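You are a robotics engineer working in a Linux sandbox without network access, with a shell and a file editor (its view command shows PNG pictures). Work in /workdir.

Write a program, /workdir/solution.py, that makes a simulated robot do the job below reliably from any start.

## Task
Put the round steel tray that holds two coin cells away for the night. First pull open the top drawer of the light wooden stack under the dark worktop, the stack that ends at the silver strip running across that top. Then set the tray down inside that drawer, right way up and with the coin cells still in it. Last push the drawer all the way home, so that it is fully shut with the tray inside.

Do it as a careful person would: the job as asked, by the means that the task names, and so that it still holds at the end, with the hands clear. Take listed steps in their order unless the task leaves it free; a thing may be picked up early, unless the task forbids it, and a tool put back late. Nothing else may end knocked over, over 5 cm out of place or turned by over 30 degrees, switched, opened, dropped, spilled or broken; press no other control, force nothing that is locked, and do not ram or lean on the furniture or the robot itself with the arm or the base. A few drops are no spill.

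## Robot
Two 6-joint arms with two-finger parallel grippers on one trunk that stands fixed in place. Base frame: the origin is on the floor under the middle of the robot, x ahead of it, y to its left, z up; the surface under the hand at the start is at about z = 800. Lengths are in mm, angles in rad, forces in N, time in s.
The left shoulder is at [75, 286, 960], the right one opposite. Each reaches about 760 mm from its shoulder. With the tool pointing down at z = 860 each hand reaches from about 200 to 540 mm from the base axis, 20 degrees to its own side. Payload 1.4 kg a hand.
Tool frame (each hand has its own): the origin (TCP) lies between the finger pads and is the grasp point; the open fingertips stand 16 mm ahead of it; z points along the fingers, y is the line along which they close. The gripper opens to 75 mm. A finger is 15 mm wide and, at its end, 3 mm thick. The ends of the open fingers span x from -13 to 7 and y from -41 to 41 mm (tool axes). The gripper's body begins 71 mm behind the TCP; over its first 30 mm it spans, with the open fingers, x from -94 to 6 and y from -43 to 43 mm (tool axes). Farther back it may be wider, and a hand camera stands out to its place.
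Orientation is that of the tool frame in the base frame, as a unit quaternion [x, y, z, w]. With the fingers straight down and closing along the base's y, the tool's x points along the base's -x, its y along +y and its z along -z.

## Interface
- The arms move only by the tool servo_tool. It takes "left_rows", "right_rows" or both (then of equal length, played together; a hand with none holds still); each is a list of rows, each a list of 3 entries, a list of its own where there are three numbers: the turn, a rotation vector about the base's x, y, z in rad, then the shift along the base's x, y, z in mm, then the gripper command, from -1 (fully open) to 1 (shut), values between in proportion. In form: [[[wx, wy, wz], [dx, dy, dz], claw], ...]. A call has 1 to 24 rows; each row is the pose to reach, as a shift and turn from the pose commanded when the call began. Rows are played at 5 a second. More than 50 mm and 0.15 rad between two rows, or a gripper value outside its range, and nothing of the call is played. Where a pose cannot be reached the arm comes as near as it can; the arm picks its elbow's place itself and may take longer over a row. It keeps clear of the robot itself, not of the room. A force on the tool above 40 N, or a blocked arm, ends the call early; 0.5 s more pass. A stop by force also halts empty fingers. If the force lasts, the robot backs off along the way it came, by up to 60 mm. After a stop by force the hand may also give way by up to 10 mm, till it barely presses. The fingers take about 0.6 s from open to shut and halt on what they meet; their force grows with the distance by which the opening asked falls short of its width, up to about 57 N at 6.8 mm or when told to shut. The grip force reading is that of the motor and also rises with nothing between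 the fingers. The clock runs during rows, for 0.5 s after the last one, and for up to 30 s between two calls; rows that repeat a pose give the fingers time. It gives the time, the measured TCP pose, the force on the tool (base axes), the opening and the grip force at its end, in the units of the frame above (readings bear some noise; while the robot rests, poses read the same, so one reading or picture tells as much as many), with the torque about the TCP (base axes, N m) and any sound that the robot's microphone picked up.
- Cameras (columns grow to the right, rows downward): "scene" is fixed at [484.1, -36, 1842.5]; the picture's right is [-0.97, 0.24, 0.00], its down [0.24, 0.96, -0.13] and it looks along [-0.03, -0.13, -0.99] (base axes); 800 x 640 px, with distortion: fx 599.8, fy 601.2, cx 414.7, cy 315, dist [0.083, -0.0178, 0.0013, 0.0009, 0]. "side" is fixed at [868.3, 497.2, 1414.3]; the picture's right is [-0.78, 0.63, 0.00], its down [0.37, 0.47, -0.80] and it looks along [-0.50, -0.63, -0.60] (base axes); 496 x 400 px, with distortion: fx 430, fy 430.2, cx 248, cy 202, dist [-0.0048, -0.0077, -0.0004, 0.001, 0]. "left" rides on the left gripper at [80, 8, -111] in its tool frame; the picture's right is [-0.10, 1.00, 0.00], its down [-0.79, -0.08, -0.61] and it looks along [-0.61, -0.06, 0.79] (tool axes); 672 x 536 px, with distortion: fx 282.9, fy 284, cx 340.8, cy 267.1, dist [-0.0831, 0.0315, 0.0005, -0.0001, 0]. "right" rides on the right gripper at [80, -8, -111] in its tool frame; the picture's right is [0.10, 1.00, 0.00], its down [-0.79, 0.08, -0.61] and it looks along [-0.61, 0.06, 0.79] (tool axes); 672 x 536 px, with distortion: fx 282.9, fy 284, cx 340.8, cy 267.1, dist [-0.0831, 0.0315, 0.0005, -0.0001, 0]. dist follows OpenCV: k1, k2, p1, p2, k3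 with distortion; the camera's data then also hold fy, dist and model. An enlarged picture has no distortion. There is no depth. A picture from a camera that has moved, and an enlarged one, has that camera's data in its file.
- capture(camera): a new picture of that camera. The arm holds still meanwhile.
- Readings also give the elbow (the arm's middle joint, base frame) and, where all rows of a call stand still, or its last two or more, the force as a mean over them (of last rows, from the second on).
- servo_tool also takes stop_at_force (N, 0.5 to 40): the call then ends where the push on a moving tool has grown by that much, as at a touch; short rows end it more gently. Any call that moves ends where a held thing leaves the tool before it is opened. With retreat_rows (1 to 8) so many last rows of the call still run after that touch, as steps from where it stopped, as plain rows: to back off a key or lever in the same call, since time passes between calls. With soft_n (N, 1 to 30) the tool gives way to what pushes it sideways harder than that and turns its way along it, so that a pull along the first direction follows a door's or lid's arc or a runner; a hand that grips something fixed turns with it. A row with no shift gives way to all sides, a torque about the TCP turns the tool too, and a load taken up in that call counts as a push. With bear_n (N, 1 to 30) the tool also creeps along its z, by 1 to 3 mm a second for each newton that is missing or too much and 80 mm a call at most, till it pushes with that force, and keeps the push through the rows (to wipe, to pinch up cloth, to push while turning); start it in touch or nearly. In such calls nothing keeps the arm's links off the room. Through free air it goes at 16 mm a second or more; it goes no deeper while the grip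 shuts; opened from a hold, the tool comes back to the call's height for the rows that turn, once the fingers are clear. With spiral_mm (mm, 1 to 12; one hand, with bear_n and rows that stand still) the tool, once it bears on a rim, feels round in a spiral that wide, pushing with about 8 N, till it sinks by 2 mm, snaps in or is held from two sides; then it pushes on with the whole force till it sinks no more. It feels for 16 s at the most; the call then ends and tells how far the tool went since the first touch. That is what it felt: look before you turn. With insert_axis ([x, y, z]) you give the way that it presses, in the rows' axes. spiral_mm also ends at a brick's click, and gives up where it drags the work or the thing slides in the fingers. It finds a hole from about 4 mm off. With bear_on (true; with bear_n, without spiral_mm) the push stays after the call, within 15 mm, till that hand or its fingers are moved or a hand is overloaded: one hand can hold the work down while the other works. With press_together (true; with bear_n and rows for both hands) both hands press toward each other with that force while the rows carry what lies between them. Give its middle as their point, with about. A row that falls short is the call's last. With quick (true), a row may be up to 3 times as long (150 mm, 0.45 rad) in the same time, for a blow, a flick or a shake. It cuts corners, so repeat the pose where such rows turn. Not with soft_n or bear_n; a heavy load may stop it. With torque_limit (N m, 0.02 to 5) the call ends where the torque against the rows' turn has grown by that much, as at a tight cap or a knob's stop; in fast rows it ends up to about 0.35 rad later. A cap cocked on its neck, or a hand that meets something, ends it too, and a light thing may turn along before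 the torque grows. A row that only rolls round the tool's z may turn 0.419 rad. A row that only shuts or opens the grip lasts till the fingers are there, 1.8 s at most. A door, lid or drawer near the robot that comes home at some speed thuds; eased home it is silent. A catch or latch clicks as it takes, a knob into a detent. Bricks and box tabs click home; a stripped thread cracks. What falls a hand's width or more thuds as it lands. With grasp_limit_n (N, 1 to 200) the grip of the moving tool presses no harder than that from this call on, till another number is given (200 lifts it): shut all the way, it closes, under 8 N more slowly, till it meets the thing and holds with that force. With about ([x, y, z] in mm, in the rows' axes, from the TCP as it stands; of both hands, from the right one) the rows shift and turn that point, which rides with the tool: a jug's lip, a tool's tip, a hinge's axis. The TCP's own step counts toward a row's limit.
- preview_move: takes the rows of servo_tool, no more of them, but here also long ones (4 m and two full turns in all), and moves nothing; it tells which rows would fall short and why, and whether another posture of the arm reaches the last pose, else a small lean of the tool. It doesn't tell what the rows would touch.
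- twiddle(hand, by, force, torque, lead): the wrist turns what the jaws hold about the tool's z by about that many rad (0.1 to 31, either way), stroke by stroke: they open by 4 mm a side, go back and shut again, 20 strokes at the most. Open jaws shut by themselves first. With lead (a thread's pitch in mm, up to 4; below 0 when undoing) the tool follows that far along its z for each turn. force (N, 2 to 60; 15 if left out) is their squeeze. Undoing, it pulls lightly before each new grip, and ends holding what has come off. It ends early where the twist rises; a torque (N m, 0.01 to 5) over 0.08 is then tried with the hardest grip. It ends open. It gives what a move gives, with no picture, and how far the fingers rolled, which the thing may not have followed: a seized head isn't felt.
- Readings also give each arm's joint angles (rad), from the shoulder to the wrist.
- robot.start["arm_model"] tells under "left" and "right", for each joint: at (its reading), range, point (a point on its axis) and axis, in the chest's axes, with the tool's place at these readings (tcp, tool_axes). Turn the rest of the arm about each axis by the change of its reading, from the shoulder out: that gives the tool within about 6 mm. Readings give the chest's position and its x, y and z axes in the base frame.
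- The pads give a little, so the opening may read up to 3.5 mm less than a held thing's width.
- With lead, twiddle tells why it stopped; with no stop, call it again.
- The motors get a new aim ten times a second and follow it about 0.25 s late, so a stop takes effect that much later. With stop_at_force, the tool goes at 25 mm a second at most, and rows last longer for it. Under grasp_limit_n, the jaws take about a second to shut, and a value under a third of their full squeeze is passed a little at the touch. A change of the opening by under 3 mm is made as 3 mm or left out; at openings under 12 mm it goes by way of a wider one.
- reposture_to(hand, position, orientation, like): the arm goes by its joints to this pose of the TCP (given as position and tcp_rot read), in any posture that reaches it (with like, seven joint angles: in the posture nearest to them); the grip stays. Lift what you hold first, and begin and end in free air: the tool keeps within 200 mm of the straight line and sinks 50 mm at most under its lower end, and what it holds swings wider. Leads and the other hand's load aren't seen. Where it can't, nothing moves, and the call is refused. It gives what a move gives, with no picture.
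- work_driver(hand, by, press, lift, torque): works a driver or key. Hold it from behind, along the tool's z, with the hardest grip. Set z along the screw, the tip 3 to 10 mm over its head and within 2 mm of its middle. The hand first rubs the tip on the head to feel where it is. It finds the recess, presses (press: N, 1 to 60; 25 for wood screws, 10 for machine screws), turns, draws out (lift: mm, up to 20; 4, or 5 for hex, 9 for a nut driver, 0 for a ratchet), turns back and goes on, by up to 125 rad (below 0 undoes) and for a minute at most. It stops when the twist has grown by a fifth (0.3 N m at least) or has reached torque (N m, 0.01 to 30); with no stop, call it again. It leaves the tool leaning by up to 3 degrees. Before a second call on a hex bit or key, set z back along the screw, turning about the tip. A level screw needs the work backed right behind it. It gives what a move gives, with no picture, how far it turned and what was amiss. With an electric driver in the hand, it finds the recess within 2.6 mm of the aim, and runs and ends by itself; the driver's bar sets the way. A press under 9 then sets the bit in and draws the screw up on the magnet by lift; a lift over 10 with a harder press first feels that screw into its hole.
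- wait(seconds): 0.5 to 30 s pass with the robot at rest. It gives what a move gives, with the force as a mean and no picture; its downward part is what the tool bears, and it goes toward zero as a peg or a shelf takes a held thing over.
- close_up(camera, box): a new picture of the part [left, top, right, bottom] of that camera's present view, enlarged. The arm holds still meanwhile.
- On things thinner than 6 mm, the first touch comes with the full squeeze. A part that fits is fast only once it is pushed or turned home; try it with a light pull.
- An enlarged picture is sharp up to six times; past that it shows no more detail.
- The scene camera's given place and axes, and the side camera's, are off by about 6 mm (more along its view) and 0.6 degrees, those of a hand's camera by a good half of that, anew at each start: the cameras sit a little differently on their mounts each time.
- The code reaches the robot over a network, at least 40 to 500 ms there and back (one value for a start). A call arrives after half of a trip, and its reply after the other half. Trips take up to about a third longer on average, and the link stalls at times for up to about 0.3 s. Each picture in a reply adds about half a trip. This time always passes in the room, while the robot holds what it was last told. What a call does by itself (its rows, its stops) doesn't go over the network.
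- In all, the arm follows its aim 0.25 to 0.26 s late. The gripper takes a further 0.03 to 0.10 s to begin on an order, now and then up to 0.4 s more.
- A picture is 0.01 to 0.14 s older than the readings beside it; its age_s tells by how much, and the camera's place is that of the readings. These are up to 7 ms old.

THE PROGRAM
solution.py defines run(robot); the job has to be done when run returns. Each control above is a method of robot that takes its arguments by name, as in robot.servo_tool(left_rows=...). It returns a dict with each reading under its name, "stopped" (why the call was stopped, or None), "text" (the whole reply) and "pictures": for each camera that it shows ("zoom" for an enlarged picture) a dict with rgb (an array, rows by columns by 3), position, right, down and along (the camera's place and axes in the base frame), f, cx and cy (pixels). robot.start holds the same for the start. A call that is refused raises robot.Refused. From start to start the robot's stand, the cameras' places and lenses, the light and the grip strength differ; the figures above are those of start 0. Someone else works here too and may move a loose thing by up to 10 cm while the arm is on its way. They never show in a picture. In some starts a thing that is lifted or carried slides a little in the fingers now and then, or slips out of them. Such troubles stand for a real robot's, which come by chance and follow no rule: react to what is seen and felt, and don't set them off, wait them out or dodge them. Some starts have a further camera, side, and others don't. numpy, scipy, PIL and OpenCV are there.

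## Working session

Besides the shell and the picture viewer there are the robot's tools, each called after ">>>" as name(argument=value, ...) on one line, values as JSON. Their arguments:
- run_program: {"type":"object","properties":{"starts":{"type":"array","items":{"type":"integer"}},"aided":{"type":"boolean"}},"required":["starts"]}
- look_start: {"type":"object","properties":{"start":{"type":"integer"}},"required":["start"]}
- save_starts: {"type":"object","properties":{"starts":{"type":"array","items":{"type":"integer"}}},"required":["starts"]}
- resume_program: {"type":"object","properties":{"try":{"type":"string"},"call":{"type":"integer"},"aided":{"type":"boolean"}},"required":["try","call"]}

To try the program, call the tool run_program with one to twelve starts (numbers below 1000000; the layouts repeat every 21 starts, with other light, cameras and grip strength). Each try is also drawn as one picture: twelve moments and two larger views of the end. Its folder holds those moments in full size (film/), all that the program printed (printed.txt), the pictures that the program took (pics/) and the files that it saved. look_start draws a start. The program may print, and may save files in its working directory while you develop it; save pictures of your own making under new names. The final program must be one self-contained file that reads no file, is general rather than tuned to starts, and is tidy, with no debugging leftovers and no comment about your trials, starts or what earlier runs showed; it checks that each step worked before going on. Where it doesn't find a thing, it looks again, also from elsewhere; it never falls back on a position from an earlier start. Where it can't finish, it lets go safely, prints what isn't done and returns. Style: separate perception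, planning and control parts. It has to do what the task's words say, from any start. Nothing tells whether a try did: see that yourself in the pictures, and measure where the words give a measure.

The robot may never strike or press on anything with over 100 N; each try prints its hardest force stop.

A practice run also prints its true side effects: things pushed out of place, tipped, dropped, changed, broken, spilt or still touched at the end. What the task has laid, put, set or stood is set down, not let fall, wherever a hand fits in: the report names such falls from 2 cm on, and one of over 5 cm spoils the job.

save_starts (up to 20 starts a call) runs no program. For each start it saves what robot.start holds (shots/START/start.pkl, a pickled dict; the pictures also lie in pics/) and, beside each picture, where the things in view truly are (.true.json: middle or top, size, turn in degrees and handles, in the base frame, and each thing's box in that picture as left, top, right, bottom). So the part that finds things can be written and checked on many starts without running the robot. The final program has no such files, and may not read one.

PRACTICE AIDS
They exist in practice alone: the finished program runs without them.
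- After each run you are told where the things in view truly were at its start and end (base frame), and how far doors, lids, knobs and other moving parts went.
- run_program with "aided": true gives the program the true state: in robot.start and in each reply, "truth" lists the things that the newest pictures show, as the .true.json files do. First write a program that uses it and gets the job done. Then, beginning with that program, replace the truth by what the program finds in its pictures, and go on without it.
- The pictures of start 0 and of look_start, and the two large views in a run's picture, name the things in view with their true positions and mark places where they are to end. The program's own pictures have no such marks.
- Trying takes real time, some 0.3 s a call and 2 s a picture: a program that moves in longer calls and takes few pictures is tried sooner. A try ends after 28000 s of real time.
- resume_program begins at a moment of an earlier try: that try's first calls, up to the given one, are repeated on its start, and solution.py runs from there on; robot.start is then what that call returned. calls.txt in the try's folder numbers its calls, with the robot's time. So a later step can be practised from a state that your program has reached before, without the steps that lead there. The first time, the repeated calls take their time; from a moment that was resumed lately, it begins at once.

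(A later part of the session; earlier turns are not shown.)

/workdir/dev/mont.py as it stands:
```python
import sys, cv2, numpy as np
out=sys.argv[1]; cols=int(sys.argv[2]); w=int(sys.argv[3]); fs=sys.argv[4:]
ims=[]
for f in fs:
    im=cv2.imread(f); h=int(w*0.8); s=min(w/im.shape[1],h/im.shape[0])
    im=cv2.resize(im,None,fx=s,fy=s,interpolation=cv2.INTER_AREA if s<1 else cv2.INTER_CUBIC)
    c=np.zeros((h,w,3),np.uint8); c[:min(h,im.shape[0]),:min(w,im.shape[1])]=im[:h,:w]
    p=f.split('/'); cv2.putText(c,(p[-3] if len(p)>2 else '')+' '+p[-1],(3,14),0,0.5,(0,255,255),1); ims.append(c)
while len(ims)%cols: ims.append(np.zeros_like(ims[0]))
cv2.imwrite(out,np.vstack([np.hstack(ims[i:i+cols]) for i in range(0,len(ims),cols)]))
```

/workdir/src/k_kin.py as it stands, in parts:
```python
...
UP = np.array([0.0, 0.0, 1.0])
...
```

>>> run_program(starts=[0,1,2], aided=true)

```text
start 0: the program ran to its end; ended at 48 s after 58 calls; force stops 0; side effects: none; picture: runs/015_start0/film.png
truly, at the start (base frame, mm): left top drawer middle [687.0, -260.0, 635.0], slid to 0.0 (shut 0.0, open 360.0); steel parts dish middle [707.0, -212.0, 815.0], turned -135.0 degrees; cooling fan middle [370.0, -826.0, 814.0], turned to -0.0 degrees (shut 0.0, open 360.0); usb board middle [516.0, -762.0, 803.0], turned 84.0 degrees
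truly, at the end (base frame, mm): left top drawer middle [687.0, -260.0, 635.0], slid to 0.0 (shut 0.0, open 360.0); steel parts dish middle [643.0, -218.0, 815.0], turned -129.0 degrees; coin cell middle [635.0, -227.0, 816.0], turned -120.0 degrees; coin cell middle [651.0, -205.0, 816.0], turned -127.0 degrees; nylon spudger middle [797.0, -345.0, 802.0], turned -134.0 degrees; dust brush middle [820.0, -360.0, 808.0], turned -131.0 degrees; microfibre cloth middle [969.0, -230.0, 803.0], its own corners [[968.0, -122.0, 803.0], [865.0, -229.0, 803.0], [970.0, -334.0, 803.0], [1072.0, -227.0, 803.0]], 100% lying open
truly, parts that move: left top drawer slides from 0 (shut) to 360 (open) mm: 0 at the start, 0 to 0 on the way, 0 at the end; cooling fan turns from 0 (shut) to 360 (open) degrees: -0 at the start, -0 to -0 on the way, -0 at the end; old laptop lid turns from 0 (shut) to 130 (open) degrees: -0 at the start, -0 to -0 on the way, -0 at the end; left second drawer slides from 0 (shut) to 360 (open) mm: 0 at the start, 0 to 0 on the way, 0 at the end
.0, -223.0, 816.0], [718.0, -201.0, 816.0]]
G t 26.0 aim [0. 0. 0.] read [ 0.1 -0.4  1.4] F [-8.  -1.5 -1.9] gap 40.0 0.1 None [([707.0, -212.0, 815.0], 0)] [[697.0, -223.0, 816.0], [718.0, -201.0, 816.0]]
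closed t 27.9 aim [0. 0. 0.] read [ 4.  -0.4  5.1] F [-0.8 -0.4  1.1] gap 2.9 57.0 None [([709.0, -207.0, 817.0], 4)] [[700.0, -217.0, 818.0], [717.0, -195.0, 817.0]]
lift t 29.9 aim [ 0.  0. 25.] read [-10.1  -2.5  11.8] F [-10.8  -2.   -3.7] gap 2.6 57.3 None [([693.0, -209.0, 819.0], 7)] [[685.0, -219.0, 821.0], [701.0, -197.0, 818.0]]
lift t 31.8 aim [ 0.  0. 60.] read [-11.4  -2.7  46. ] F [-10.7  -3.3  -3.6] gap 2.6 56.7 None [([690.0, -209.0, 852.0], 7)] [[681.0, -219.0, 854.0], [697.0, -197.0, 851.0]]
back t 34.2 aim [-59.5  -8.1  40. ] read [-72.5 -12.   15.7] F [12.3  2.1 -2.9] gap 2.6 56.9 None [([633.0, -220.0, 824.0], 8)] [[625.0, -229.0, 827.0], [641.0, -207.0, 823.0]]
down 20 t 36.0 aim [-59.5  -8.1  20. ] read [-71.7 -10.8  11. ] F [6.3 1.  1.6] gap 2.6 57.5 None [([633.0, -220.0, 819.0], 7)] [[624.0, -229.0, 821.0], [640.0, -207.0, 818.0]]
down 10 t 37.3 aim [-59.5  -8.1  10. ] read [-66.2 -10.1   8.6] F [ 1.8 -0.4  3.6] gap 2.6 57.1 None [([639.0, -218.0, 818.0], 6)] [[630.0, -228.0, 820.0], [646.0, -205.0, 817.0]]
down 5 t 38.5 aim [-59.5  -8.1   5. ] read [-66.2  -9.6   8.1] F [3.8 1.1 4.7] gap 2.6 57.2 None [([639.0, -218.0, 818.0], 5)] [[630.0, -228.0, 820.0], [646.0, -205.0, 817.0]]
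down 0 t 39.6 aim [-59.5  -8.1   0. ] read [-66.3  -9.7   7.1] F [ 0.8 -0.2  5.6] gap 2.6 57.1 None [([639.0, -218.0, 818.0], 5)] [[630.0, -227.0, 820.0], [646.0, -205.0, 817.0]]
down -5 t 40.8 aim [-59.5  -8.1  -5. ] read [-65.3  -9.8   6.1] F [1.4 0.7 4.7] gap 2.6 56.8 None [([640.0, -218.0, 817.0], 5)] [[632.0, -227.0, 819.0], [648.0, -205.0, 817.0]]
down -10 t 41.9 aim [-59.5  -8.1 -10. ] read [-63.5  -9.3   5. ] F [1.  0.  7.1] gap 2.6 56.6 None [([642.0, -217.0, 817.0], 4)] [[633.0, -227.0, 819.0], [650.0, -205.0, 817.0]]
down -15 t 43.0 aim [-59.5  -8.1 -15. ] read [-62.1  -9.    3.9] F [-0.5 -0.1  7.5] gap 2.6 56.7 None [([644.0, -217.0, 817.0], 4)] [[635.0, -226.0, 818.0], [651.0, -204.0, 817.0]]
open t 45.0 aim [-59.5  -8.1 -15. ] read [-57.3  -8.4  -4.9] F [-1.2  1.1  2.5] gap 29.8 0.0 None [([643.0, -218.0, 815.0], 0)] [[635.0, -227.0, 816.0], [651.0, -205.0, 816.0]]
away t 47.9 aim [-89.1 -12.1  74.2] read [-89.5 -14.3  64.6] F [ 2.1 -0.5 -2.4] gap 29.8 0.0 None [([643.0, -218.0, 815.0], 0)] [[635.0, -227.0, 816.0], [651.0, -205.0, 816.0]]

start 1: the program ran to its end; ended at 46 s after 61 calls; force stops 0; side effects: none; picture: runs/015_start1/film.png
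truly, at the start (base frame, mm): left top drawer middle [720.0, 156.0, 635.0], slid to 0.0 (shut 0.0, open 360.0); steel parts dish middle [672.0, 177.0, 815.0], turned -45.0 degrees; 480 GB drive middle [498.0, 654.0, 805.0], turned -41.0 degrees; 8 GB memory module middle [417.0, 728.0, 803.0], turned -51.0 degrees; far left top drawer middle [390.0, 486.0, 635.0], slid to 0.0 (shut 0.0, open 360.0); antistatic pad middle [523.0, 679.0, 801.0], turned -45.0 degrees; used 120 GB drive middle [587.0, 580.0, 805.0], turned 41.0 degrees; laptop battery pack middle [557.0, 741.0, 811.0], turned -43.0 degrees
truly, at the end (base frame, mm): left top drawer middle [720.0, 156.0, 635.0], slid to 0.0 (shut 0.0, open 360.0); steel parts dish middle [611.0, 192.0, 815.0], turned -46.0 degrees; coin cell middle [600.0, 203.0, 816.0], turned -46.0 degrees; coin cell middle [621.0, 182.0, 816.0], turned -46.0 degrees; microfibre cloth middle [690.0, 439.0, 803.0], its own corners [[582.0, 437.0, 803.0], [689.0, 335.0, 803.0], [793.0, 440.0, 803.0], [686.0, 542.0, 803.0]], 100% lying open; nylon spudger middle [804.0, 267.0, 802.0], turned -44.0 degrees; dust brush middle [820.0, 290.0, 808.0], turned -41.0 degrees; used 120 GB drive middle [587.0, 580.0, 805.0], turned 41.0 degrees; far left top drawer middle [390.0, 486.0, 635.0], slid to 0.0 (shut 0.0, open 360.0)
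truly, parts that move: left top drawer slides from 0 (shut) to 360 (open) mm: 0 at the start, 0 to 0 on the way, 0 at the end; far left top drawer slides from 0 (shut) to 360 (open) mm: 0 at the start, 0 to 0 on the way, 0 at the end; left second drawer slides from 0 (shut) to 360 (open) mm: 0 at the start, 0 to 0 on the way, 0 at the end
one [([672.0, 177.0, 815.0], 0)] [[661.0, 188.0, 816.0], [682.0, 166.0, 816.0]]
G t 25.6 aim [1.9 1.6 2.5] read [ 0.3 -0.1  0.5] F [ 4.4 -2.1 -0.2] gap 40.0 0.1 None [([672.0, 177.0, 815.0], 0)] [[661.0, 188.0, 816.0], [682.0, 166.0, 816.0]]
closed t 27.8 aim [1.9 1.6 2.5] read [4.2 0.1 2.7] F [ 4.4 -2.3  0.2] gap 2.9 58.4 None [([672.0, 177.0, 816.0], 1)] [[662.0, 188.0, 817.0], [682.0, 167.0, 816.0]]
lift t 29.6 aim [ 0.  0. 25.] read [-3.4  1.1  8.2] F [ 7.6 -1.6 -3.5] gap 2.9 57.5 None [([664.0, 180.0, 817.0], 4)] [[653.0, 191.0, 819.0], [674.0, 169.0, 817.0]]
lift t 31.3 aim [ 0.  0. 60.] read [-15.8   3.1  28. ] F [-0.5 -0.2 -5. ] gap 2.9 58.4 None [([650.0, 183.0, 833.0], 8)] [[639.0, 194.0, 836.0], [660.0, 172.0, 832.0]]
back t 33.4 aim [-58.8  11.8  40. ] read [-72.4  15.7  16.8] F [11.3 -2.9 -5.4] gap 2.9 58.0 None [([593.0, 196.0, 823.0], 8)] [[583.0, 207.0, 825.0], [603.0, 186.0, 822.0]]
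down 20 t 35.0 aim [-58.8  11.8  20. ] read [-69.8  14.7   9.4] F [-1.   0.1 -1.8] gap 2.9 57.5 None [([597.0, 195.0, 818.0], 6)] [[586.0, 206.0, 820.0], [607.0, 184.0, 817.0]]
down 10 t 36.1 aim [-58.8  11.8  10. ] read [-68.   14.3   7. ] F [ 0.6 -0.6  0.5] gap 2.9 57.8 None [([599.0, 194.0, 817.0], 5)] [[589.0, 205.0, 819.0], [609.0, 184.0, 817.0]]
down 5 t 37.1 aim [-58.8  11.8   5. ] read [-66.6  14.2   6.3] F [ 1.5 -0.6  2. ] gap 2.9 57.5 None [([601.0, 194.0, 817.0], 4)] [[590.0, 205.0, 819.0], [611.0, 184.0, 817.0]]
down 0 t 38.0 aim [-58.8  11.8   0. ] read [-65.5  13.1   4.8] F [-1.7 -0.6  4.6] gap 2.7 57.9 None [([602.0, 194.0, 817.0], 3)] [[591.0, 205.0, 818.0], [612.0, 183.0, 817.0]]
down -5 t 39.0 aim [-58.8  11.8  -5. ] read [-64.4  13.7   3.8] F [-4.2  0.6  4.4] gap 2.7 58.5 None [([603.0, 193.0, 816.0], 3)] [[593.0, 204.0, 818.0], [613.0, 183.0, 816.0]]
down -10 t 40.0 aim [-58.8  11.8 -10. ] read [-63.5  13.4   2.9] F [-2.2  0.6  5.1] gap 2.9 58.5 None [([605.0, 193.0, 816.0], 2)] [[594.0, 204.0, 817.0], [614.0, 183.0, 816.0]]
down -15 t 40.9 aim [-58.8  11.8 -15. ] read [-57.8  12.3   0.9] F [-1.3  0.4  5.4] gap 2.9 58.2 None [([611.0, 192.0, 815.0], 1)] [[600.0, 203.0, 816.0], [621.0, 182.0, 816.0]]
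open t 43.5 aim [-58.8  11.8 -15. ] read [-57.5  12.8   2.1] F [ 0.4 -0.6  0.9] gap 29.8 0.1 None [([611.0, 192.0, 815.0], 0)] [[600.0, 203.0, 816.0], [621.0, 182.0, 816.0]]
away t 46.3 aim [-88.2  17.7  74.2] read [-89.9  19.6  66.4] F [ 3.2 -0.1 -2.1] gap 29.8 0.1 None [([611.0, 192.0, 815.0], 0)] [[600.0, 203.0, 816.0], [621.0, 182.0, 816.0]]

start 2: the program ran to its end; ended at 65 s after 62 calls; force stops 0; side effects: none; picture: runs/015_start2/film.png
truly, at the start (base frame, mm): left top drawer middle [651.0, -225.0, 635.0], slid to 0.0 (shut 0.0, open 360.0); steel parts dish middle [672.0, -177.0, 815.0], turned -135.0 degrees; cooling fan middle [335.0, -791.0, 814.0], turned to -0.0 degrees (shut 0.0, open 360.0); usb board middle [480.0, -727.0, 803.0], turned 84.0 degrees; clock battery middle [434.0, -806.0, 819.0], turned -130.0 degrees; clock battery lead middle [425.0, -835.0, 818.0]; opened laptop middle [288.0, -897.0, 814.0], turned -130.0 degrees
truly, at the end (base frame, mm): left top drawer middle [651.0, -225.0, 635.0], slid to 0.0 (shut 0.0, open 360.0); steel parts dish middle [611.0, -185.0, 815.0], turned -127.0 degrees; coin cell middle [602.0, -195.0, 816.0], turned -121.0 degrees; coin cell middle [619.0, -170.0, 816.0], turned -123.0 degrees; nylon spudger middle [761.0, -309.0, 802.0], turned -134.0 degrees; dust brush middle [785.0, -325.0, 808.0], turned -131.0 degrees; microfibre cloth middle [934.0, -195.0, 803.0], its own corners [[932.0, -87.0, 803.0], [830.0, -194.0, 803.0], [935.0, -299.0, 803.0], [1037.0, -191.0, 803.0]], 100% lying open
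truly, parts that move: left top drawer slides from 0 (shut) to 360 (open) mm: 0 at the start, 0 to 0 on the way, 0 at the end; cooling fan turns from 0 (shut) to 360 (open) degrees: -0 at the start, -0 to -0 on the way, -0 at the end; old laptop lid turns from 0 (shut) to 130 (open) degrees: -0 at the start, -0 to -0 on the way, -0 at the end; left second drawer slides from 0 (shut) to 360 (open) mm: 0 at the start, 0 to 0 on the way, 0 at the end
.0], [682.0, -166.0, 816.0]]
G t 36.6 aim [ 2.5 -0.8  7.7] read [ 0.4 -0.   1. ] F [-2.5 -0.5 -2.3] gap 40.0 0.0 None [([672.0, -177.0, 815.0], 0)] [[661.0, -187.0, 816.0], [682.0, -166.0, 816.0]]
closed t 39.1 aim [ 2.5 -0.8  7.7] read [ 1.2 -1.1  2.9] F [-1.  -0.5 -0.9] gap 2.2 49.7 None [([674.0, -172.0, 817.0], 4)] [[665.0, -182.0, 818.0], [683.0, -157.0, 817.0]]
lift t 41.3 aim [ 0.  0. 25.] read [-4.8 -1.1  6.2] F [ 9.3  2.4 -4.4] gap 2.2 50.0 None [([668.0, -173.0, 817.0], 4)] [[659.0, -183.0, 819.0], [676.0, -158.0, 817.0]]
lift t 43.7 aim [ 0.  0. 60.] read [-15.8  -3.6  28.8] F [-5.9 -1.8 -5.8] gap 2.2 50.1 None [([655.0, -176.0, 835.0], 7)] [[646.0, -186.0, 838.0], [664.0, -160.0, 834.0]]
back t 47.1 aim [-58.8 -11.8  40. ] read [-73.6 -16.6  17. ] F [10.5  2.1 -2.8] gap 2.2 49.0 None [([597.0, -189.0, 824.0], 7)] [[588.0, -199.0, 826.0], [605.0, -174.0, 823.0]]
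down 20 t 49.3 aim [-58.8 -11.8  20. ] read [-72.  -15.6   8.3] F [ 3.2  0.9 -1.7] gap 2.2 50.2 None [([599.0, -188.0, 818.0], 5)] [[591.0, -198.0, 820.0], [608.0, -173.0, 817.0]]
down 10 t 51.0 aim [-58.8 -11.8  10. ] read [-69.9 -15.    5.8] F [ 0.  -0.6  0.4] gap 2.2 50.0 None [([602.0, -187.0, 817.0], 4)] [[593.0, -198.0, 819.0], [611.0, -172.0, 817.0]]
down 5 t 52.6 aim [-58.8 -11.8   5. ] read [-68.8 -14.8   4.5] F [-0.6 -1.   2.6] gap 2.2 50.2 None [([603.0, -187.0, 817.0], 4)] [[594.0, -197.0, 818.0], [611.0, -172.0, 816.0]]
down 0 t 54.1 aim [-58.8 -11.8   0. ] read [-68.  -14.2   3.6] F [-1.9 -0.6  3.1] gap 2.2 49.9 None [([604.0, -186.0, 817.0], 3)] [[596.0, -197.0, 818.0], [613.0, -171.0, 816.0]]
down -5 t 55.6 aim [-58.8 -11.8  -5. ] read [-67.9 -14.2   2.5] F [-1.  -0.9  4.9] gap 2.2 49.8 None [([604.0, -186.0, 817.0], 3)] [[596.0, -197.0, 818.0], [613.0, -171.0, 816.0]]
down -10 t 57.2 aim [-58.8 -11.8 -10. ] read [-62.7 -12.5   1.1] F [-2.7 -1.4  5.4] gap 2.2 50.4 None [([610.0, -185.0, 816.0], 3)] [[601.0, -195.0, 817.0], [619.0, -169.0, 816.0]]
down -15 t 58.8 aim [-58.8 -11.8 -15. ] read [-62.5 -12.4   0.6] F [-2.4 -0.7  7.6] gap 2.2 49.9 None [([610.0, -185.0, 816.0], 3)] [[602.0, -195.0, 817.0], [619.0, -169.0, 817.0]]
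open t 61.3 aim [-58.8 -11.8 -15. ] read [-57.6 -11.3  -7.3] F [ 0.8 -0.2  2.1] gap 30.2 0.1 None [([611.0, -185.0, 815.0], 0)] [[602.0, -195.0, 816.0], [619.0, -170.0, 816.0]]
away t 64.6 aim [-88.2 -17.7  74.2] read [-90.1 -19.1  65.9] F [ 1.3  0.1 -1.9] gap 30.2 0.1 None [([611.0, -185.0, 815.0], 0)] [[602.0, -195.0, 816.0], [619.0, -170.0, 816.0]]
```

```bash
cd /workdir; head -20 runs/015_start0/printed.txt | cut -c1-200; ls runs/015_start0/pics/*.png | tr '\n' ' '; f=(runs/015_start0/pics/0*_right.png); python dev/mont.py /tmp/m.png 3 640 ${f[1]} ${f[2]} ${f[3]} ${f[7]} ${f[13]} ${f[15]}
```

```text
right room 0.21635270416957114
hover 130 t 7.5 aim [-47.2  -4.  117.4] read [-48.3  -6.1 119.6] F [-9.4 -2.6 -1.8] gap 40.0 0.0 None [([707.0, -212.0, 815.0], 0)] [[697.0, -223.0, 816.0], [718.0, -201.0, 816.0]]
hover 80 t 9.7 aim [-27.4  -3.8  70.6] read [-29.9  -3.4  74.1] F [-9.5 -2.2 -2. ] gap 40.0 0.1 None [([707.0, -212.0, 815.0], 0)] [[697.0, -223.0, 816.0], [718.0, -201.0, 816.0]]
hover 40 t 13.7 aim [-14.1  -4.6  31.2] read [-16.1  -2.5  28.4] F [9.1 2.4 0.1] gap 40.0 0.0 None [([707.0, -212.0, 815.0], 0)] [[697.0, -223.0, 816.0], [718.0, -201.0, 816.0]]
down 20 t 15.4 aim [-6.6 -3.6 12.6] read [-9.4 -2.  16.3] F [-9.6 -2.1  0. ] gap 40.0 0.0 None [([707.0, -212.0, 815.0], 0)] [[697.0, -223.0, 816.0], [718.0, -201.0, 816.0]]
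down 10 t 16.9 aim [-2.9 -3.1  3.3] read [-6.  -1.8  6.8] F [-8.  -1.4 -0.9] gap 40.0 0.1 None [([707.0, -212.0, 815.0], 0)] [[697.0, -223.0, 816.0], [718.0, -201.0, 816.0]]
down 5 t 18.1 aim [-1.1 -2.9 -1.3] read [-3.9 -1.3  2.5] F [-9.7 -0.5 -1. ] gap 40.0 0.1 None [([707.0, -212.0, 815.0], 0)] [[697.0, -223.0, 816.0], [718.0, -201.0, 816.0]]
down 0 t 19.2 aim [ 0.8 -2.6 -5.9] read [-2.1 -1.4 -1.7] F [-15.6  -3.9  -0.2] gap 40.0 0.1 None [([707.0, -212.0, 815.0], 0)] [[697.0, -223.0, 816.0], [718.0, -201.0, 816.0]]
down -5 t 20.3 aim [  0.8  -2.6 -10.9] read [ 0.1 -1.1 -4.2] F [-11.5  -3.    0.8] gap 40.0 0.1 None [([707.0, -212.0, 815.0], 0)] [[697.0, -223.0, 816.0], [718.0, -201.0, 816.0]]
down -10 t 21.5 aim [  0.8  -2.6 -15.9] read [ 0.7 -1.2 -5.1] F [3.4 2.  3.5] gap 40.0 0.2 None [([707.0, -212.0, 815.0], 0)] [[697.0, -223.0, 816.0], [718.0, -201.0, 816.0]]
down -15 t 22.7 aim [  0.8  -2.6 -20.9] read [ 0.8 -1.2 -5.5] F [3.8 2.7 5.5] gap 40.0 0.1 None [([707.0, -212.0, 815.0], 0)] [[697.0, -223.0, 816.0], [718.0, -201.0, 816.0]]
down -20 t 23.8 aim [  0.8  -2.6 -25.9] read [ 0.8 -1.  -5.6] F [5.2 2.7 6.1] gap 40.0 0.3 None [([707.0, -212.0, 815.0], 0)] [[697.0, -223.0, 816.0], [718.0, -201.0, 816.0]]
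G t 26.0 aim [0. 0. 0.] read [ 0.1 -0.4  1.4] F [-8.  -1.5 -1.9] gap 40.0 0.1 None [([707.0, -212.0, 815.0], 0)] [[697.0, -223.0, 816.0], [718.0, -201.0, 816.0]]
closed t 27.9 aim [0. 0. 0.] read [ 4.  -0.4  5.1] F [-0.8 -0.4  1.1] gap 2.9 57.0 None [([709.0, -207.0, 817.0], 4)] [[700.0, -217.0, 818.0], [717.0, -195.0, 817.0]]
lift t 29.9 aim [ 0.  0. 25.] read [-10.1  -2.5  11.8] F [-10.8  -2.   -3.7] gap 2.6 57.3 None [([693.0, -209.0, 819.0], 7)] [[685.0, -219.0, 821.0], [701.0, -197.0, 818.0]]
lift t 31.8 aim [ 0.  0. 60.] read [-11.4  -2.7  46. ] F [-10.7  -3.3  -3.6] gap 2.6 56.7 None [([690.0, -209.0, 852.0], 7)] [[681.0, -219.0, 854.0], [697.0, -197.0, 851.0]]
back t 34.2 aim [-59.5  -8.1  40. ] read [-72.5 -12.   15.7] F [12.3  2.1 -2.9] gap 2.6 56.9 None [([633.0, -220.0, 824.0], 8)] [[625.0, -229.0, 827.0], [641.0, -207.0, 823.0]]
down 20 t 36.0 aim [-59.5  -8.1  20. ] read [-71.7 -10.8  11. ] F [6.3 1.  1.6] gap 2.6 57.5 None [([633.0, -220.0, 819.0], 7)] [[624.0, -229.0, 821.0], [640.0, -207.0, 818.0]]
down 10 t 37.3 aim [-59.5  -8.1  10. ] read [-66.2 -10.1   8.6] F [ 1.8 -0.4  3.6] gap 2.6 57.1 None [([639.0, -218.0, 818.0], 6)] [[630.0, -228.0, 820.0], [646.0, -205.0, 817.0]]
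down 5 t 38.5 aim [-59.5  -8.1   5. ] read [-66.2  -9.6   8.1] F [3.8 1.1 4.7] gap 2.6 57.2 None [([639.0, -218.0, 818.0], 5)] [[630.0, -228.0, 820.0], [646.0, -205.0, 817.0]]
runs/015_start0/pics/000_left.png runs/015_start0/pics/000_right.png runs/015_start0/pics/000_scene.png runs/015_start0/pics/000_side.png runs/015_start0/pics/005_right.png runs/015_start0/pics/008_right.png runs/015_start0/pics/014_right.png runs/015_start0/pics/016_right.png runs/015_start0/pics/019_right.png runs/015_start0/pics/021_right.png runs/015_start0/pics/023_right.png runs/015_start0/pics/025_right.png runs/015_start0/pics/027_right.png runs/015_start0/pics/030_right.png runs/015_start0/pics/032_right.png runs/015_start0/pics/034_right.png runs/015_start0/pics/037_right.png runs/015_start0/pics/039_right.png runs/015_start0/pics/041_right.png runs/015_start0/pics/042_side.png runs/015_start0/pics/043_scene.png runs/015_start0/pics/045_right.png runs/015_start0/pics/047_right.png runs/015_start0/pics/049_right.png runs/015_start0/pics/052_right.png runs/015_start0/pics/054_right.png runs/015_start0/pics/056_right.png runs/015_start0/pics/058_right.png runs/015_start0/pics/061_right.png runs/015_start0/pics/063_right.png runs/015_start0/pics/065_right.png 
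```

View /tmp/m.png

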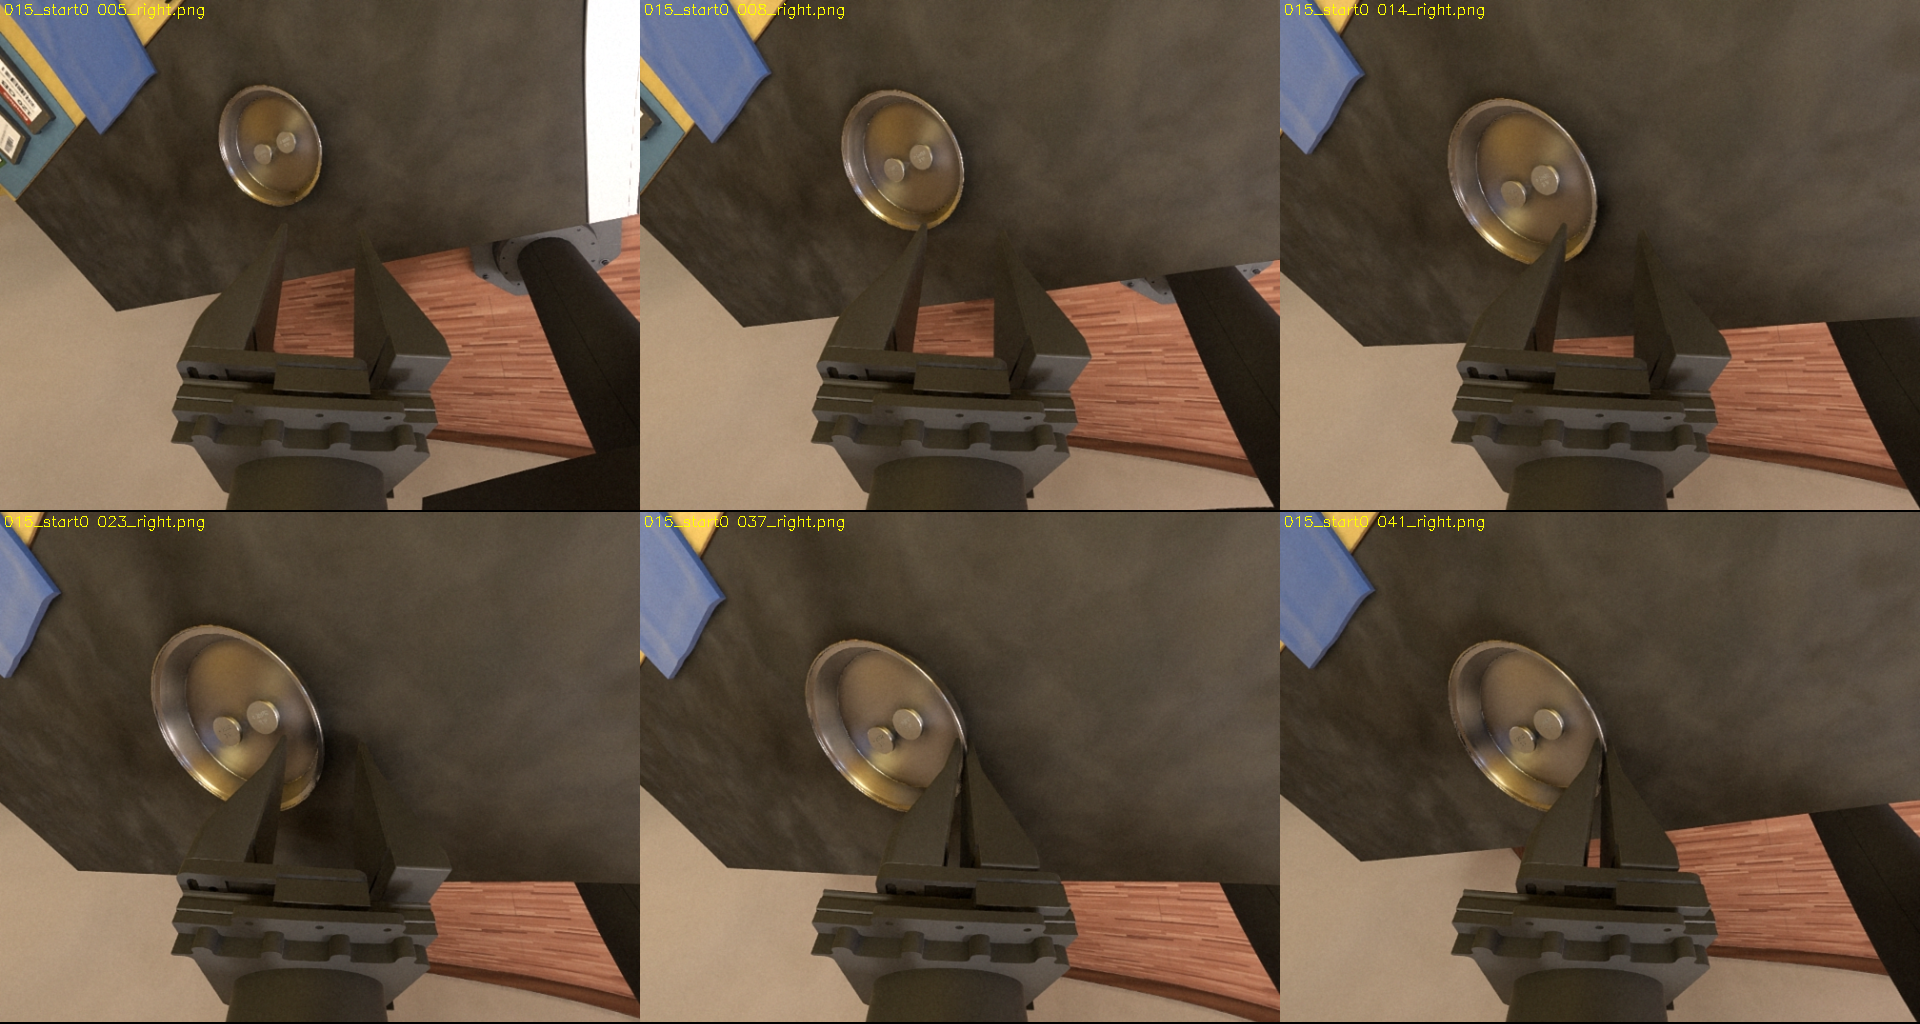

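```bash
cd /workdir/src; cat > k_view.py <<'E'
# ---------------------------------------------------------------- perception

class View:
    """One picture with its camera: looks up the picture at points of the base frame."""

    def __init__(self, picture):
        self.position = np.array(picture["position"], float)
        self.axes = np.array([picture["right"], picture["down"], picture["along"]], float)
        self.focal = np.array([picture["f"], picture.get("fy", picture["f"])], float)
        self.centre = np.array([picture["cx"], picture["cy"]], float)
        self.dist = np.array(picture.get("dist", np.zeros(5)), float)
        rgb = np.asarray(picture["rgb"], np.float32)[..., :3]
        self.size = np.array(rgb.shape[1::-1])
        red, green, blue = np.log(cv2.GaussianBlur(rgb, (0, 0), 0.7) + 8).transpose(2, 0, 1)
        self.tones = np.dstack([(red + 2 * green + blue) / 4, red - green, green - blue])  # light, redness, yellowness

    def project(self, points):
        """Pixels of the points, and whether they lie in the picture."""
        c = (np.asarray(points, float) - self.position) @ self.axes.T
        x, y = np.moveaxis(c[..., :2] / np.maximum(c[..., 2:], 1.0), -1, 0)
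        k1, k2, p1, p2, k3 = self.dist
        r2 = np.minimum(x * x + y * y, 4.0)
        gain = 1 + r2 * (k1 + r2 * (k2 + r2 * k3))
        pixels = np.stack([x * gain + 2 * p1 * x * y + p2 * (r2 + 2 * x * x),
                           y * gain + 2 * p2 * x * y + p1 * (r2 + 2 * y * y)], -1) * self.focal + self.centre
        return pixels, (c[..., 2] > 1) & (r2 < 4) & ((pixels > 1) & (pixels < self.size - 2)).all(-1)

    def sample(self, points):
        """Tones at a two-dimensional array of points, and which of them are in the picture."""
        pixels, seen = self.project(points)
        pixels = np.clip(pixels, -10, 10000).astype(np.float32)
        return cv2.remap(self.tones, pixels, None, cv2.INTER_LINEAR, borderMode=cv2.BORDER_REPLICATE), seen


def grid(origin, axis_a, steps_a, axis_b, steps_b):
    return origin + np.multiply.outer(steps_a, axis_a)[:, None] + np.multiply.outer(steps_b, axis_b)[None]


E
cat > ../dev/env.py <<'E'
import pickle,json,glob,sys,os
def load(*parts):
    return ''.join(open('/workdir/src/'+p+'.py').read() for p in parts)
def shot(s):
    st=pickle.load(open(f'/workdir/shots/{s}/start.pkl','rb'))
    import numpy as np
    T={}
    for c in st['pictures']:
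        for x in json.load(open(f'/workdir/shots/{s}/pics/000_{c}.true.json'))['things']: T.setdefault(x['name'],x)
    d=T['left top drawer']; out=np.array(d['axis']);out/=np.linalg.norm(out)
    return st,np.array(d['handles'][0]),out,np.array(T['steel parts dish']['centre'])
def pic(f):
    import cv2
    c=json.load(open(f.replace('.png','.json'))); c['rgb']=cv2.imread(f)[...,::-1].copy(); return c
E
cat > /tmp/t.py <<'E'
import sys; sys.path.insert(0,'/workdir/dev')
from env import *
exec(load('head','k_kin','k_view'))
np.set_printoptions(precision=2, suppress=True, linewidth=200)
tiles=[]
for s in range(40):
    st,H,out,D=shot(s); right=np.cross(-out,UP); O=H.copy(); O[2]=800
    v=View(st['pictures']['scene'])
    def m(o,r):
        t,ok=v.sample(grid(O,out,np.linspace(*o,30),right,np.linspace(*r,60)))
        return np.median(t[ok],0) if ok.any() else None
    t,ok=v.sample(grid(O,out,np.linspace(-270,-20,30),right,np.linspace(-500,170,60)))
    print(s,'top',m((-270,-20),(-500,170)),np.percentile(t[ok][:,0],[5,90]),'floor',m((60,150),(-300,200)),'yellow',m((-380,-320),(-100,300)),'strip',m((-270,-20),(205,240)),'pct',np.percentile(v.tones[...,0],[10,50,90]))
    P=grid(O,out,np.arange(-450,250,4.),right,np.arange(-600,600,4.)); px,ok=v.project(P)
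    im=cv2.remap(st['pictures']['scene']['rgb'],px.astype(np.float32),None,cv2.INTER_LINEAR)*ok[...,None]
    im=np.ascontiguousarray(im[...,::-1]); cv2.putText(im,str(s),(3,15),0,.5,(0,255,255)); tiles.append(im)
cv2.imwrite('/tmp/m.png',np.vstack([np.hstack(tiles[i:i+5]) for i in range(0,40,5)]))
E
python /tmp/t.py
```

```text
0 top [4.19 0.1  0.22] [3.99 4.32] floor [4.34 0.4  0.31] yellow [5.08 0.15 0.61] strip [5.54 0.   0.04] pct [3.97 4.54 5.13]
1 top [4.29 0.05 0.17] [4.03 4.43] floor [4.86 0.19 0.25] yellow [5.17 0.09 0.53] strip [ 5.4  -0.    0.12] pct [3.65 4.36 5.09]
2 top [4.2  0.05 0.21] [4.03 4.34] floor [4.62 0.32 0.31] yellow [4.99 0.1  0.59] strip [ 5.46 -0.03  0.14] pct [4.05 4.47 5.12]
3 top [4.29 0.07 0.21] [4.11 4.57] floor [4.67 0.35 0.31] yellow [5.18 0.1  0.52] strip [ 5.57 -0.01  0.  ] pct [3.99 4.51 5.14]
4 top [4.33 0.04 0.13] [4.08 4.47] floor [5.02 0.22 0.11] yellow [5.13 0.11 0.55] strip [ 5.46 -0.03 -0.03] pct [3.91 4.55 5.11]
5 top [4.28 0.04 0.19] [4.07 4.55] floor [4.42 0.34 0.28] yellow [4.65 0.92 0.28] strip [ 5.55 -0.03  0.  ] pct [4.11 4.52 5.12]
6 top [4.23 0.08 0.2 ] [4.06 4.42] floor [4.41 0.36 0.32] yellow [5.24 0.12 0.56] strip [5.49 0.   0.06] pct [3.79 4.57 5.19]
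7 top [4.28 0.08 0.19] [4.05 4.43] floor [4.79 0.31 0.2 ] yellow [4.91 0.14 0.57] strip [ 5.48 -0.    0.02] pct [4.03 4.62 5.13]
8 top [4.39 0.02 0.16] [4.22 4.53] floor [4.68 0.32 0.25] yellow [5.2  0.07 0.53] strip [ 5.56 -0.02  0.01] pct [4.28 4.64 5.24]
9 top [4.26 0.09 0.22] [4.1  4.52] floor [4.67 0.31 0.34] yellow [5.21 0.12 0.54] strip [5.56 0.   0.03] pct [3.89 4.57 5.21]
10 top [4.36 0.06 0.18] [4.13 4.5 ] floor [5.06 0.24 0.14] yellow [5.16 0.12 0.58] strip [ 5.48 -0.    0.  ] pct [3.97 4.6  5.15]
11 top [4.26 0.1  0.22] [4.07 4.39] floor [4.74 0.3  0.34] yellow [4.6  0.16 0.53] strip [5.51 0.01 0.08] pct [4.14 4.46 5.01]
12 top [4.28 0.07 0.21] [4.03 4.44] floor [4.89 0.19 0.31] yellow [5.08 0.12 0.58] strip [5.51 0.01 0.13] pct [3.66 4.35 5.13]
13 top [4.01 0.1  0.23] [3.76 4.39] floor [4.61 0.21 0.36] yellow [4.92 0.14 0.57] strip [5.44 0.01 0.08] pct [3.88 4.36 5.02]
14 top [4.28 0.06 0.17] [3.95 4.48] floor [4.86 0.26 0.15] yellow [5.27 0.1  0.55] strip [ 5.56 -0.02 -0.  ] pct [3.74 4.54 5.12]
15 top [4.22 0.09 0.23] [4.03 4.37] floor [4.6  0.38 0.31] yellow [4.54 0.13 0.49] strip [5.34 0.03 0.18] pct [4.1  4.45 5.12]
16 top [4.36 0.09 0.21] [4.12 4.52] floor [4.79 0.35 0.25] yellow [5.13 0.13 0.54] strip [5.43 0.02 0.06] pct [3.98 4.53 5.07]
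17 top [4.21 0.08 0.22] [3.99 4.33] floor [4.63 0.18 0.29] yellow [5.03 0.15 0.6 ] strip [5.56 0.   0.03] pct [4.02 4.5  5.19]
18 top [4.3  0.08 0.2 ] [4.12 4.59] floor [4.62 0.35 0.3 ] yellow [5.28 0.09 0.46] strip [5.57 0.   0.  ] pct [4.08 4.6  5.22]
19 top [4.02 0.13 0.23] [3.82 4.16] floor [4.49 0.25 0.33] yellow [4.81 0.2  0.63] strip [5.45 0.05 0.19] pct [3.88 4.43 5.11]
20 top [4.02 0.12 0.24] [3.74 4.15] floor [4.47 0.22 0.31] yellow [4.88 0.19 0.63] strip [5.48 0.03 0.08] pct [3.79 4.4  5.09]
21 top [4.31 0.13 0.25] [4.12 4.45] floor [4.64 0.43 0.33] yellow [5.19 0.17 0.56] strip [5.47 0.04 0.14] pct [4.21 4.58 5.18]
22 top [4.33 0.1  0.21] [4.02 4.5 ] floor [4.95 0.29 0.18] yellow [5.09 0.14 0.55] strip [5.53 0.02 0.03] pct [3.83 4.59 5.18]
23 top [4.39 0.11 0.23] [4.2  4.52] floor [4.76 0.38 0.31] yellow [4.75 0.16 0.5 ] strip [5.54 0.   0.08] pct [4.25 4.57 5.19]
24 top [4.28 0.1  0.21] [4.06 4.41] floor [4.41 0.4  0.3 ] yellow [5.2  0.14 0.59] strip [5.56 0.   0.01] pct [4.07 4.55 5.11]
25 top [4.27 0.07 0.18] [4.03 4.4 ] floor [4.91 0.28 0.16] yellow [5.16 0.12 0.57] strip [5.33 0.01 0.03] pct [3.98 4.63 5.11]
26 top [4.2  0.07 0.21] [4.   4.33] floor [4.3  0.38 0.35] yellow [5.05 0.14 0.6 ] strip [ 5.53 -0.01  0.03] pct [4.   4.54 5.14]
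27 top [4.29 0.04 0.2 ] [4.08 4.42] floor [4.76 0.25 0.29] yellow [4.69 0.13 0.56] strip [ 5.53 -0.01  0.11] pct [4.14 4.49 5.03]
28 top [4.36 0.08 0.18] [4.03 4.53] floor [4.96 0.28 0.15] yellow [5.13 0.13 0.56] strip [ 5.57  0.   -0.  ] pct [3.82 4.6  5.17]
29 top [4.38 0.05 0.18] [4.13 4.5 ] floor [4.75 0.27 0.3 ] yellow [4.83 0.11 0.51] strip [ 5.57 -0.    0.  ] pct [4.23 4.56 5.08]
30 top [4.33 0.13 0.24] [4.13 4.6 ] floor [4.58 0.42 0.33] yellow [5.12 0.17 0.53] strip [5.56 0.01 0.02] pct [4.19 4.61 5.11]
31 top [4.1  0.07 0.22] [3.85 4.27] floor [4.65 0.31 0.24] yellow [4.7  0.13 0.6 ] strip [ 5.34 -0.01  0.03] pct [3.88 4.49 4.96]
32 top [4.28 0.09 0.2 ] [4.11 4.41] floor [4.43 0.41 0.28] yellow [5.06 0.15 0.58] strip [5.54 0.   0.04] pct [4.15 4.55 5.2 ]
33 top [4.3  0.08 0.2 ] [4.06 5.18] floor [4.85 0.32 0.21] yellow [5.22 0.14 0.6 ] strip [5.35 0.03 0.07] pct [3.73 4.55 5.09]
34 top [4.3  0.11 0.24] [4.11 4.44] floor [4.77 0.22 0.35] yellow [4.68 0.17 0.55] strip [5.52 0.02 0.09] pct [4.17 4.48 5.16]
35 top [4.35 0.09 0.16] [4.03 4.52] floor [4.89 0.29 0.13] yellow [5.36 0.1  0.53] strip [ 5.56  0.   -0.  ] pct [3.82 4.57 5.12]
36 top [4.18 0.02 0.22] [4.   4.32] floor [4.54 0.31 0.3 ] yellow [4.6  0.07 0.57] strip [ 5.37 -0.06  0.09] pct [4.04 4.35 4.92]
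37 top [4.26 0.09 0.2 ] [4.05 4.46] floor [4.78 0.35 0.23] yellow [4.87 0.16 0.58] strip None pct [3.89 4.46 5.06]
38 top [3.93 0.08 0.24] [3.74 4.05] floor [4.1  0.39 0.35] yellow [4.68 0.15 0.64] strip [ 5.32 -0.    0.1 ] pct [3.77 4.31 4.98]
39 top [4.18 0.1  0.22] [3.82 4.51] floor [4.71 0.2  0.35] yellow [5.16 0.12 0.53] strip [5.54 0.01 0.02] pct [4.06 4.52 5.2 ]
```

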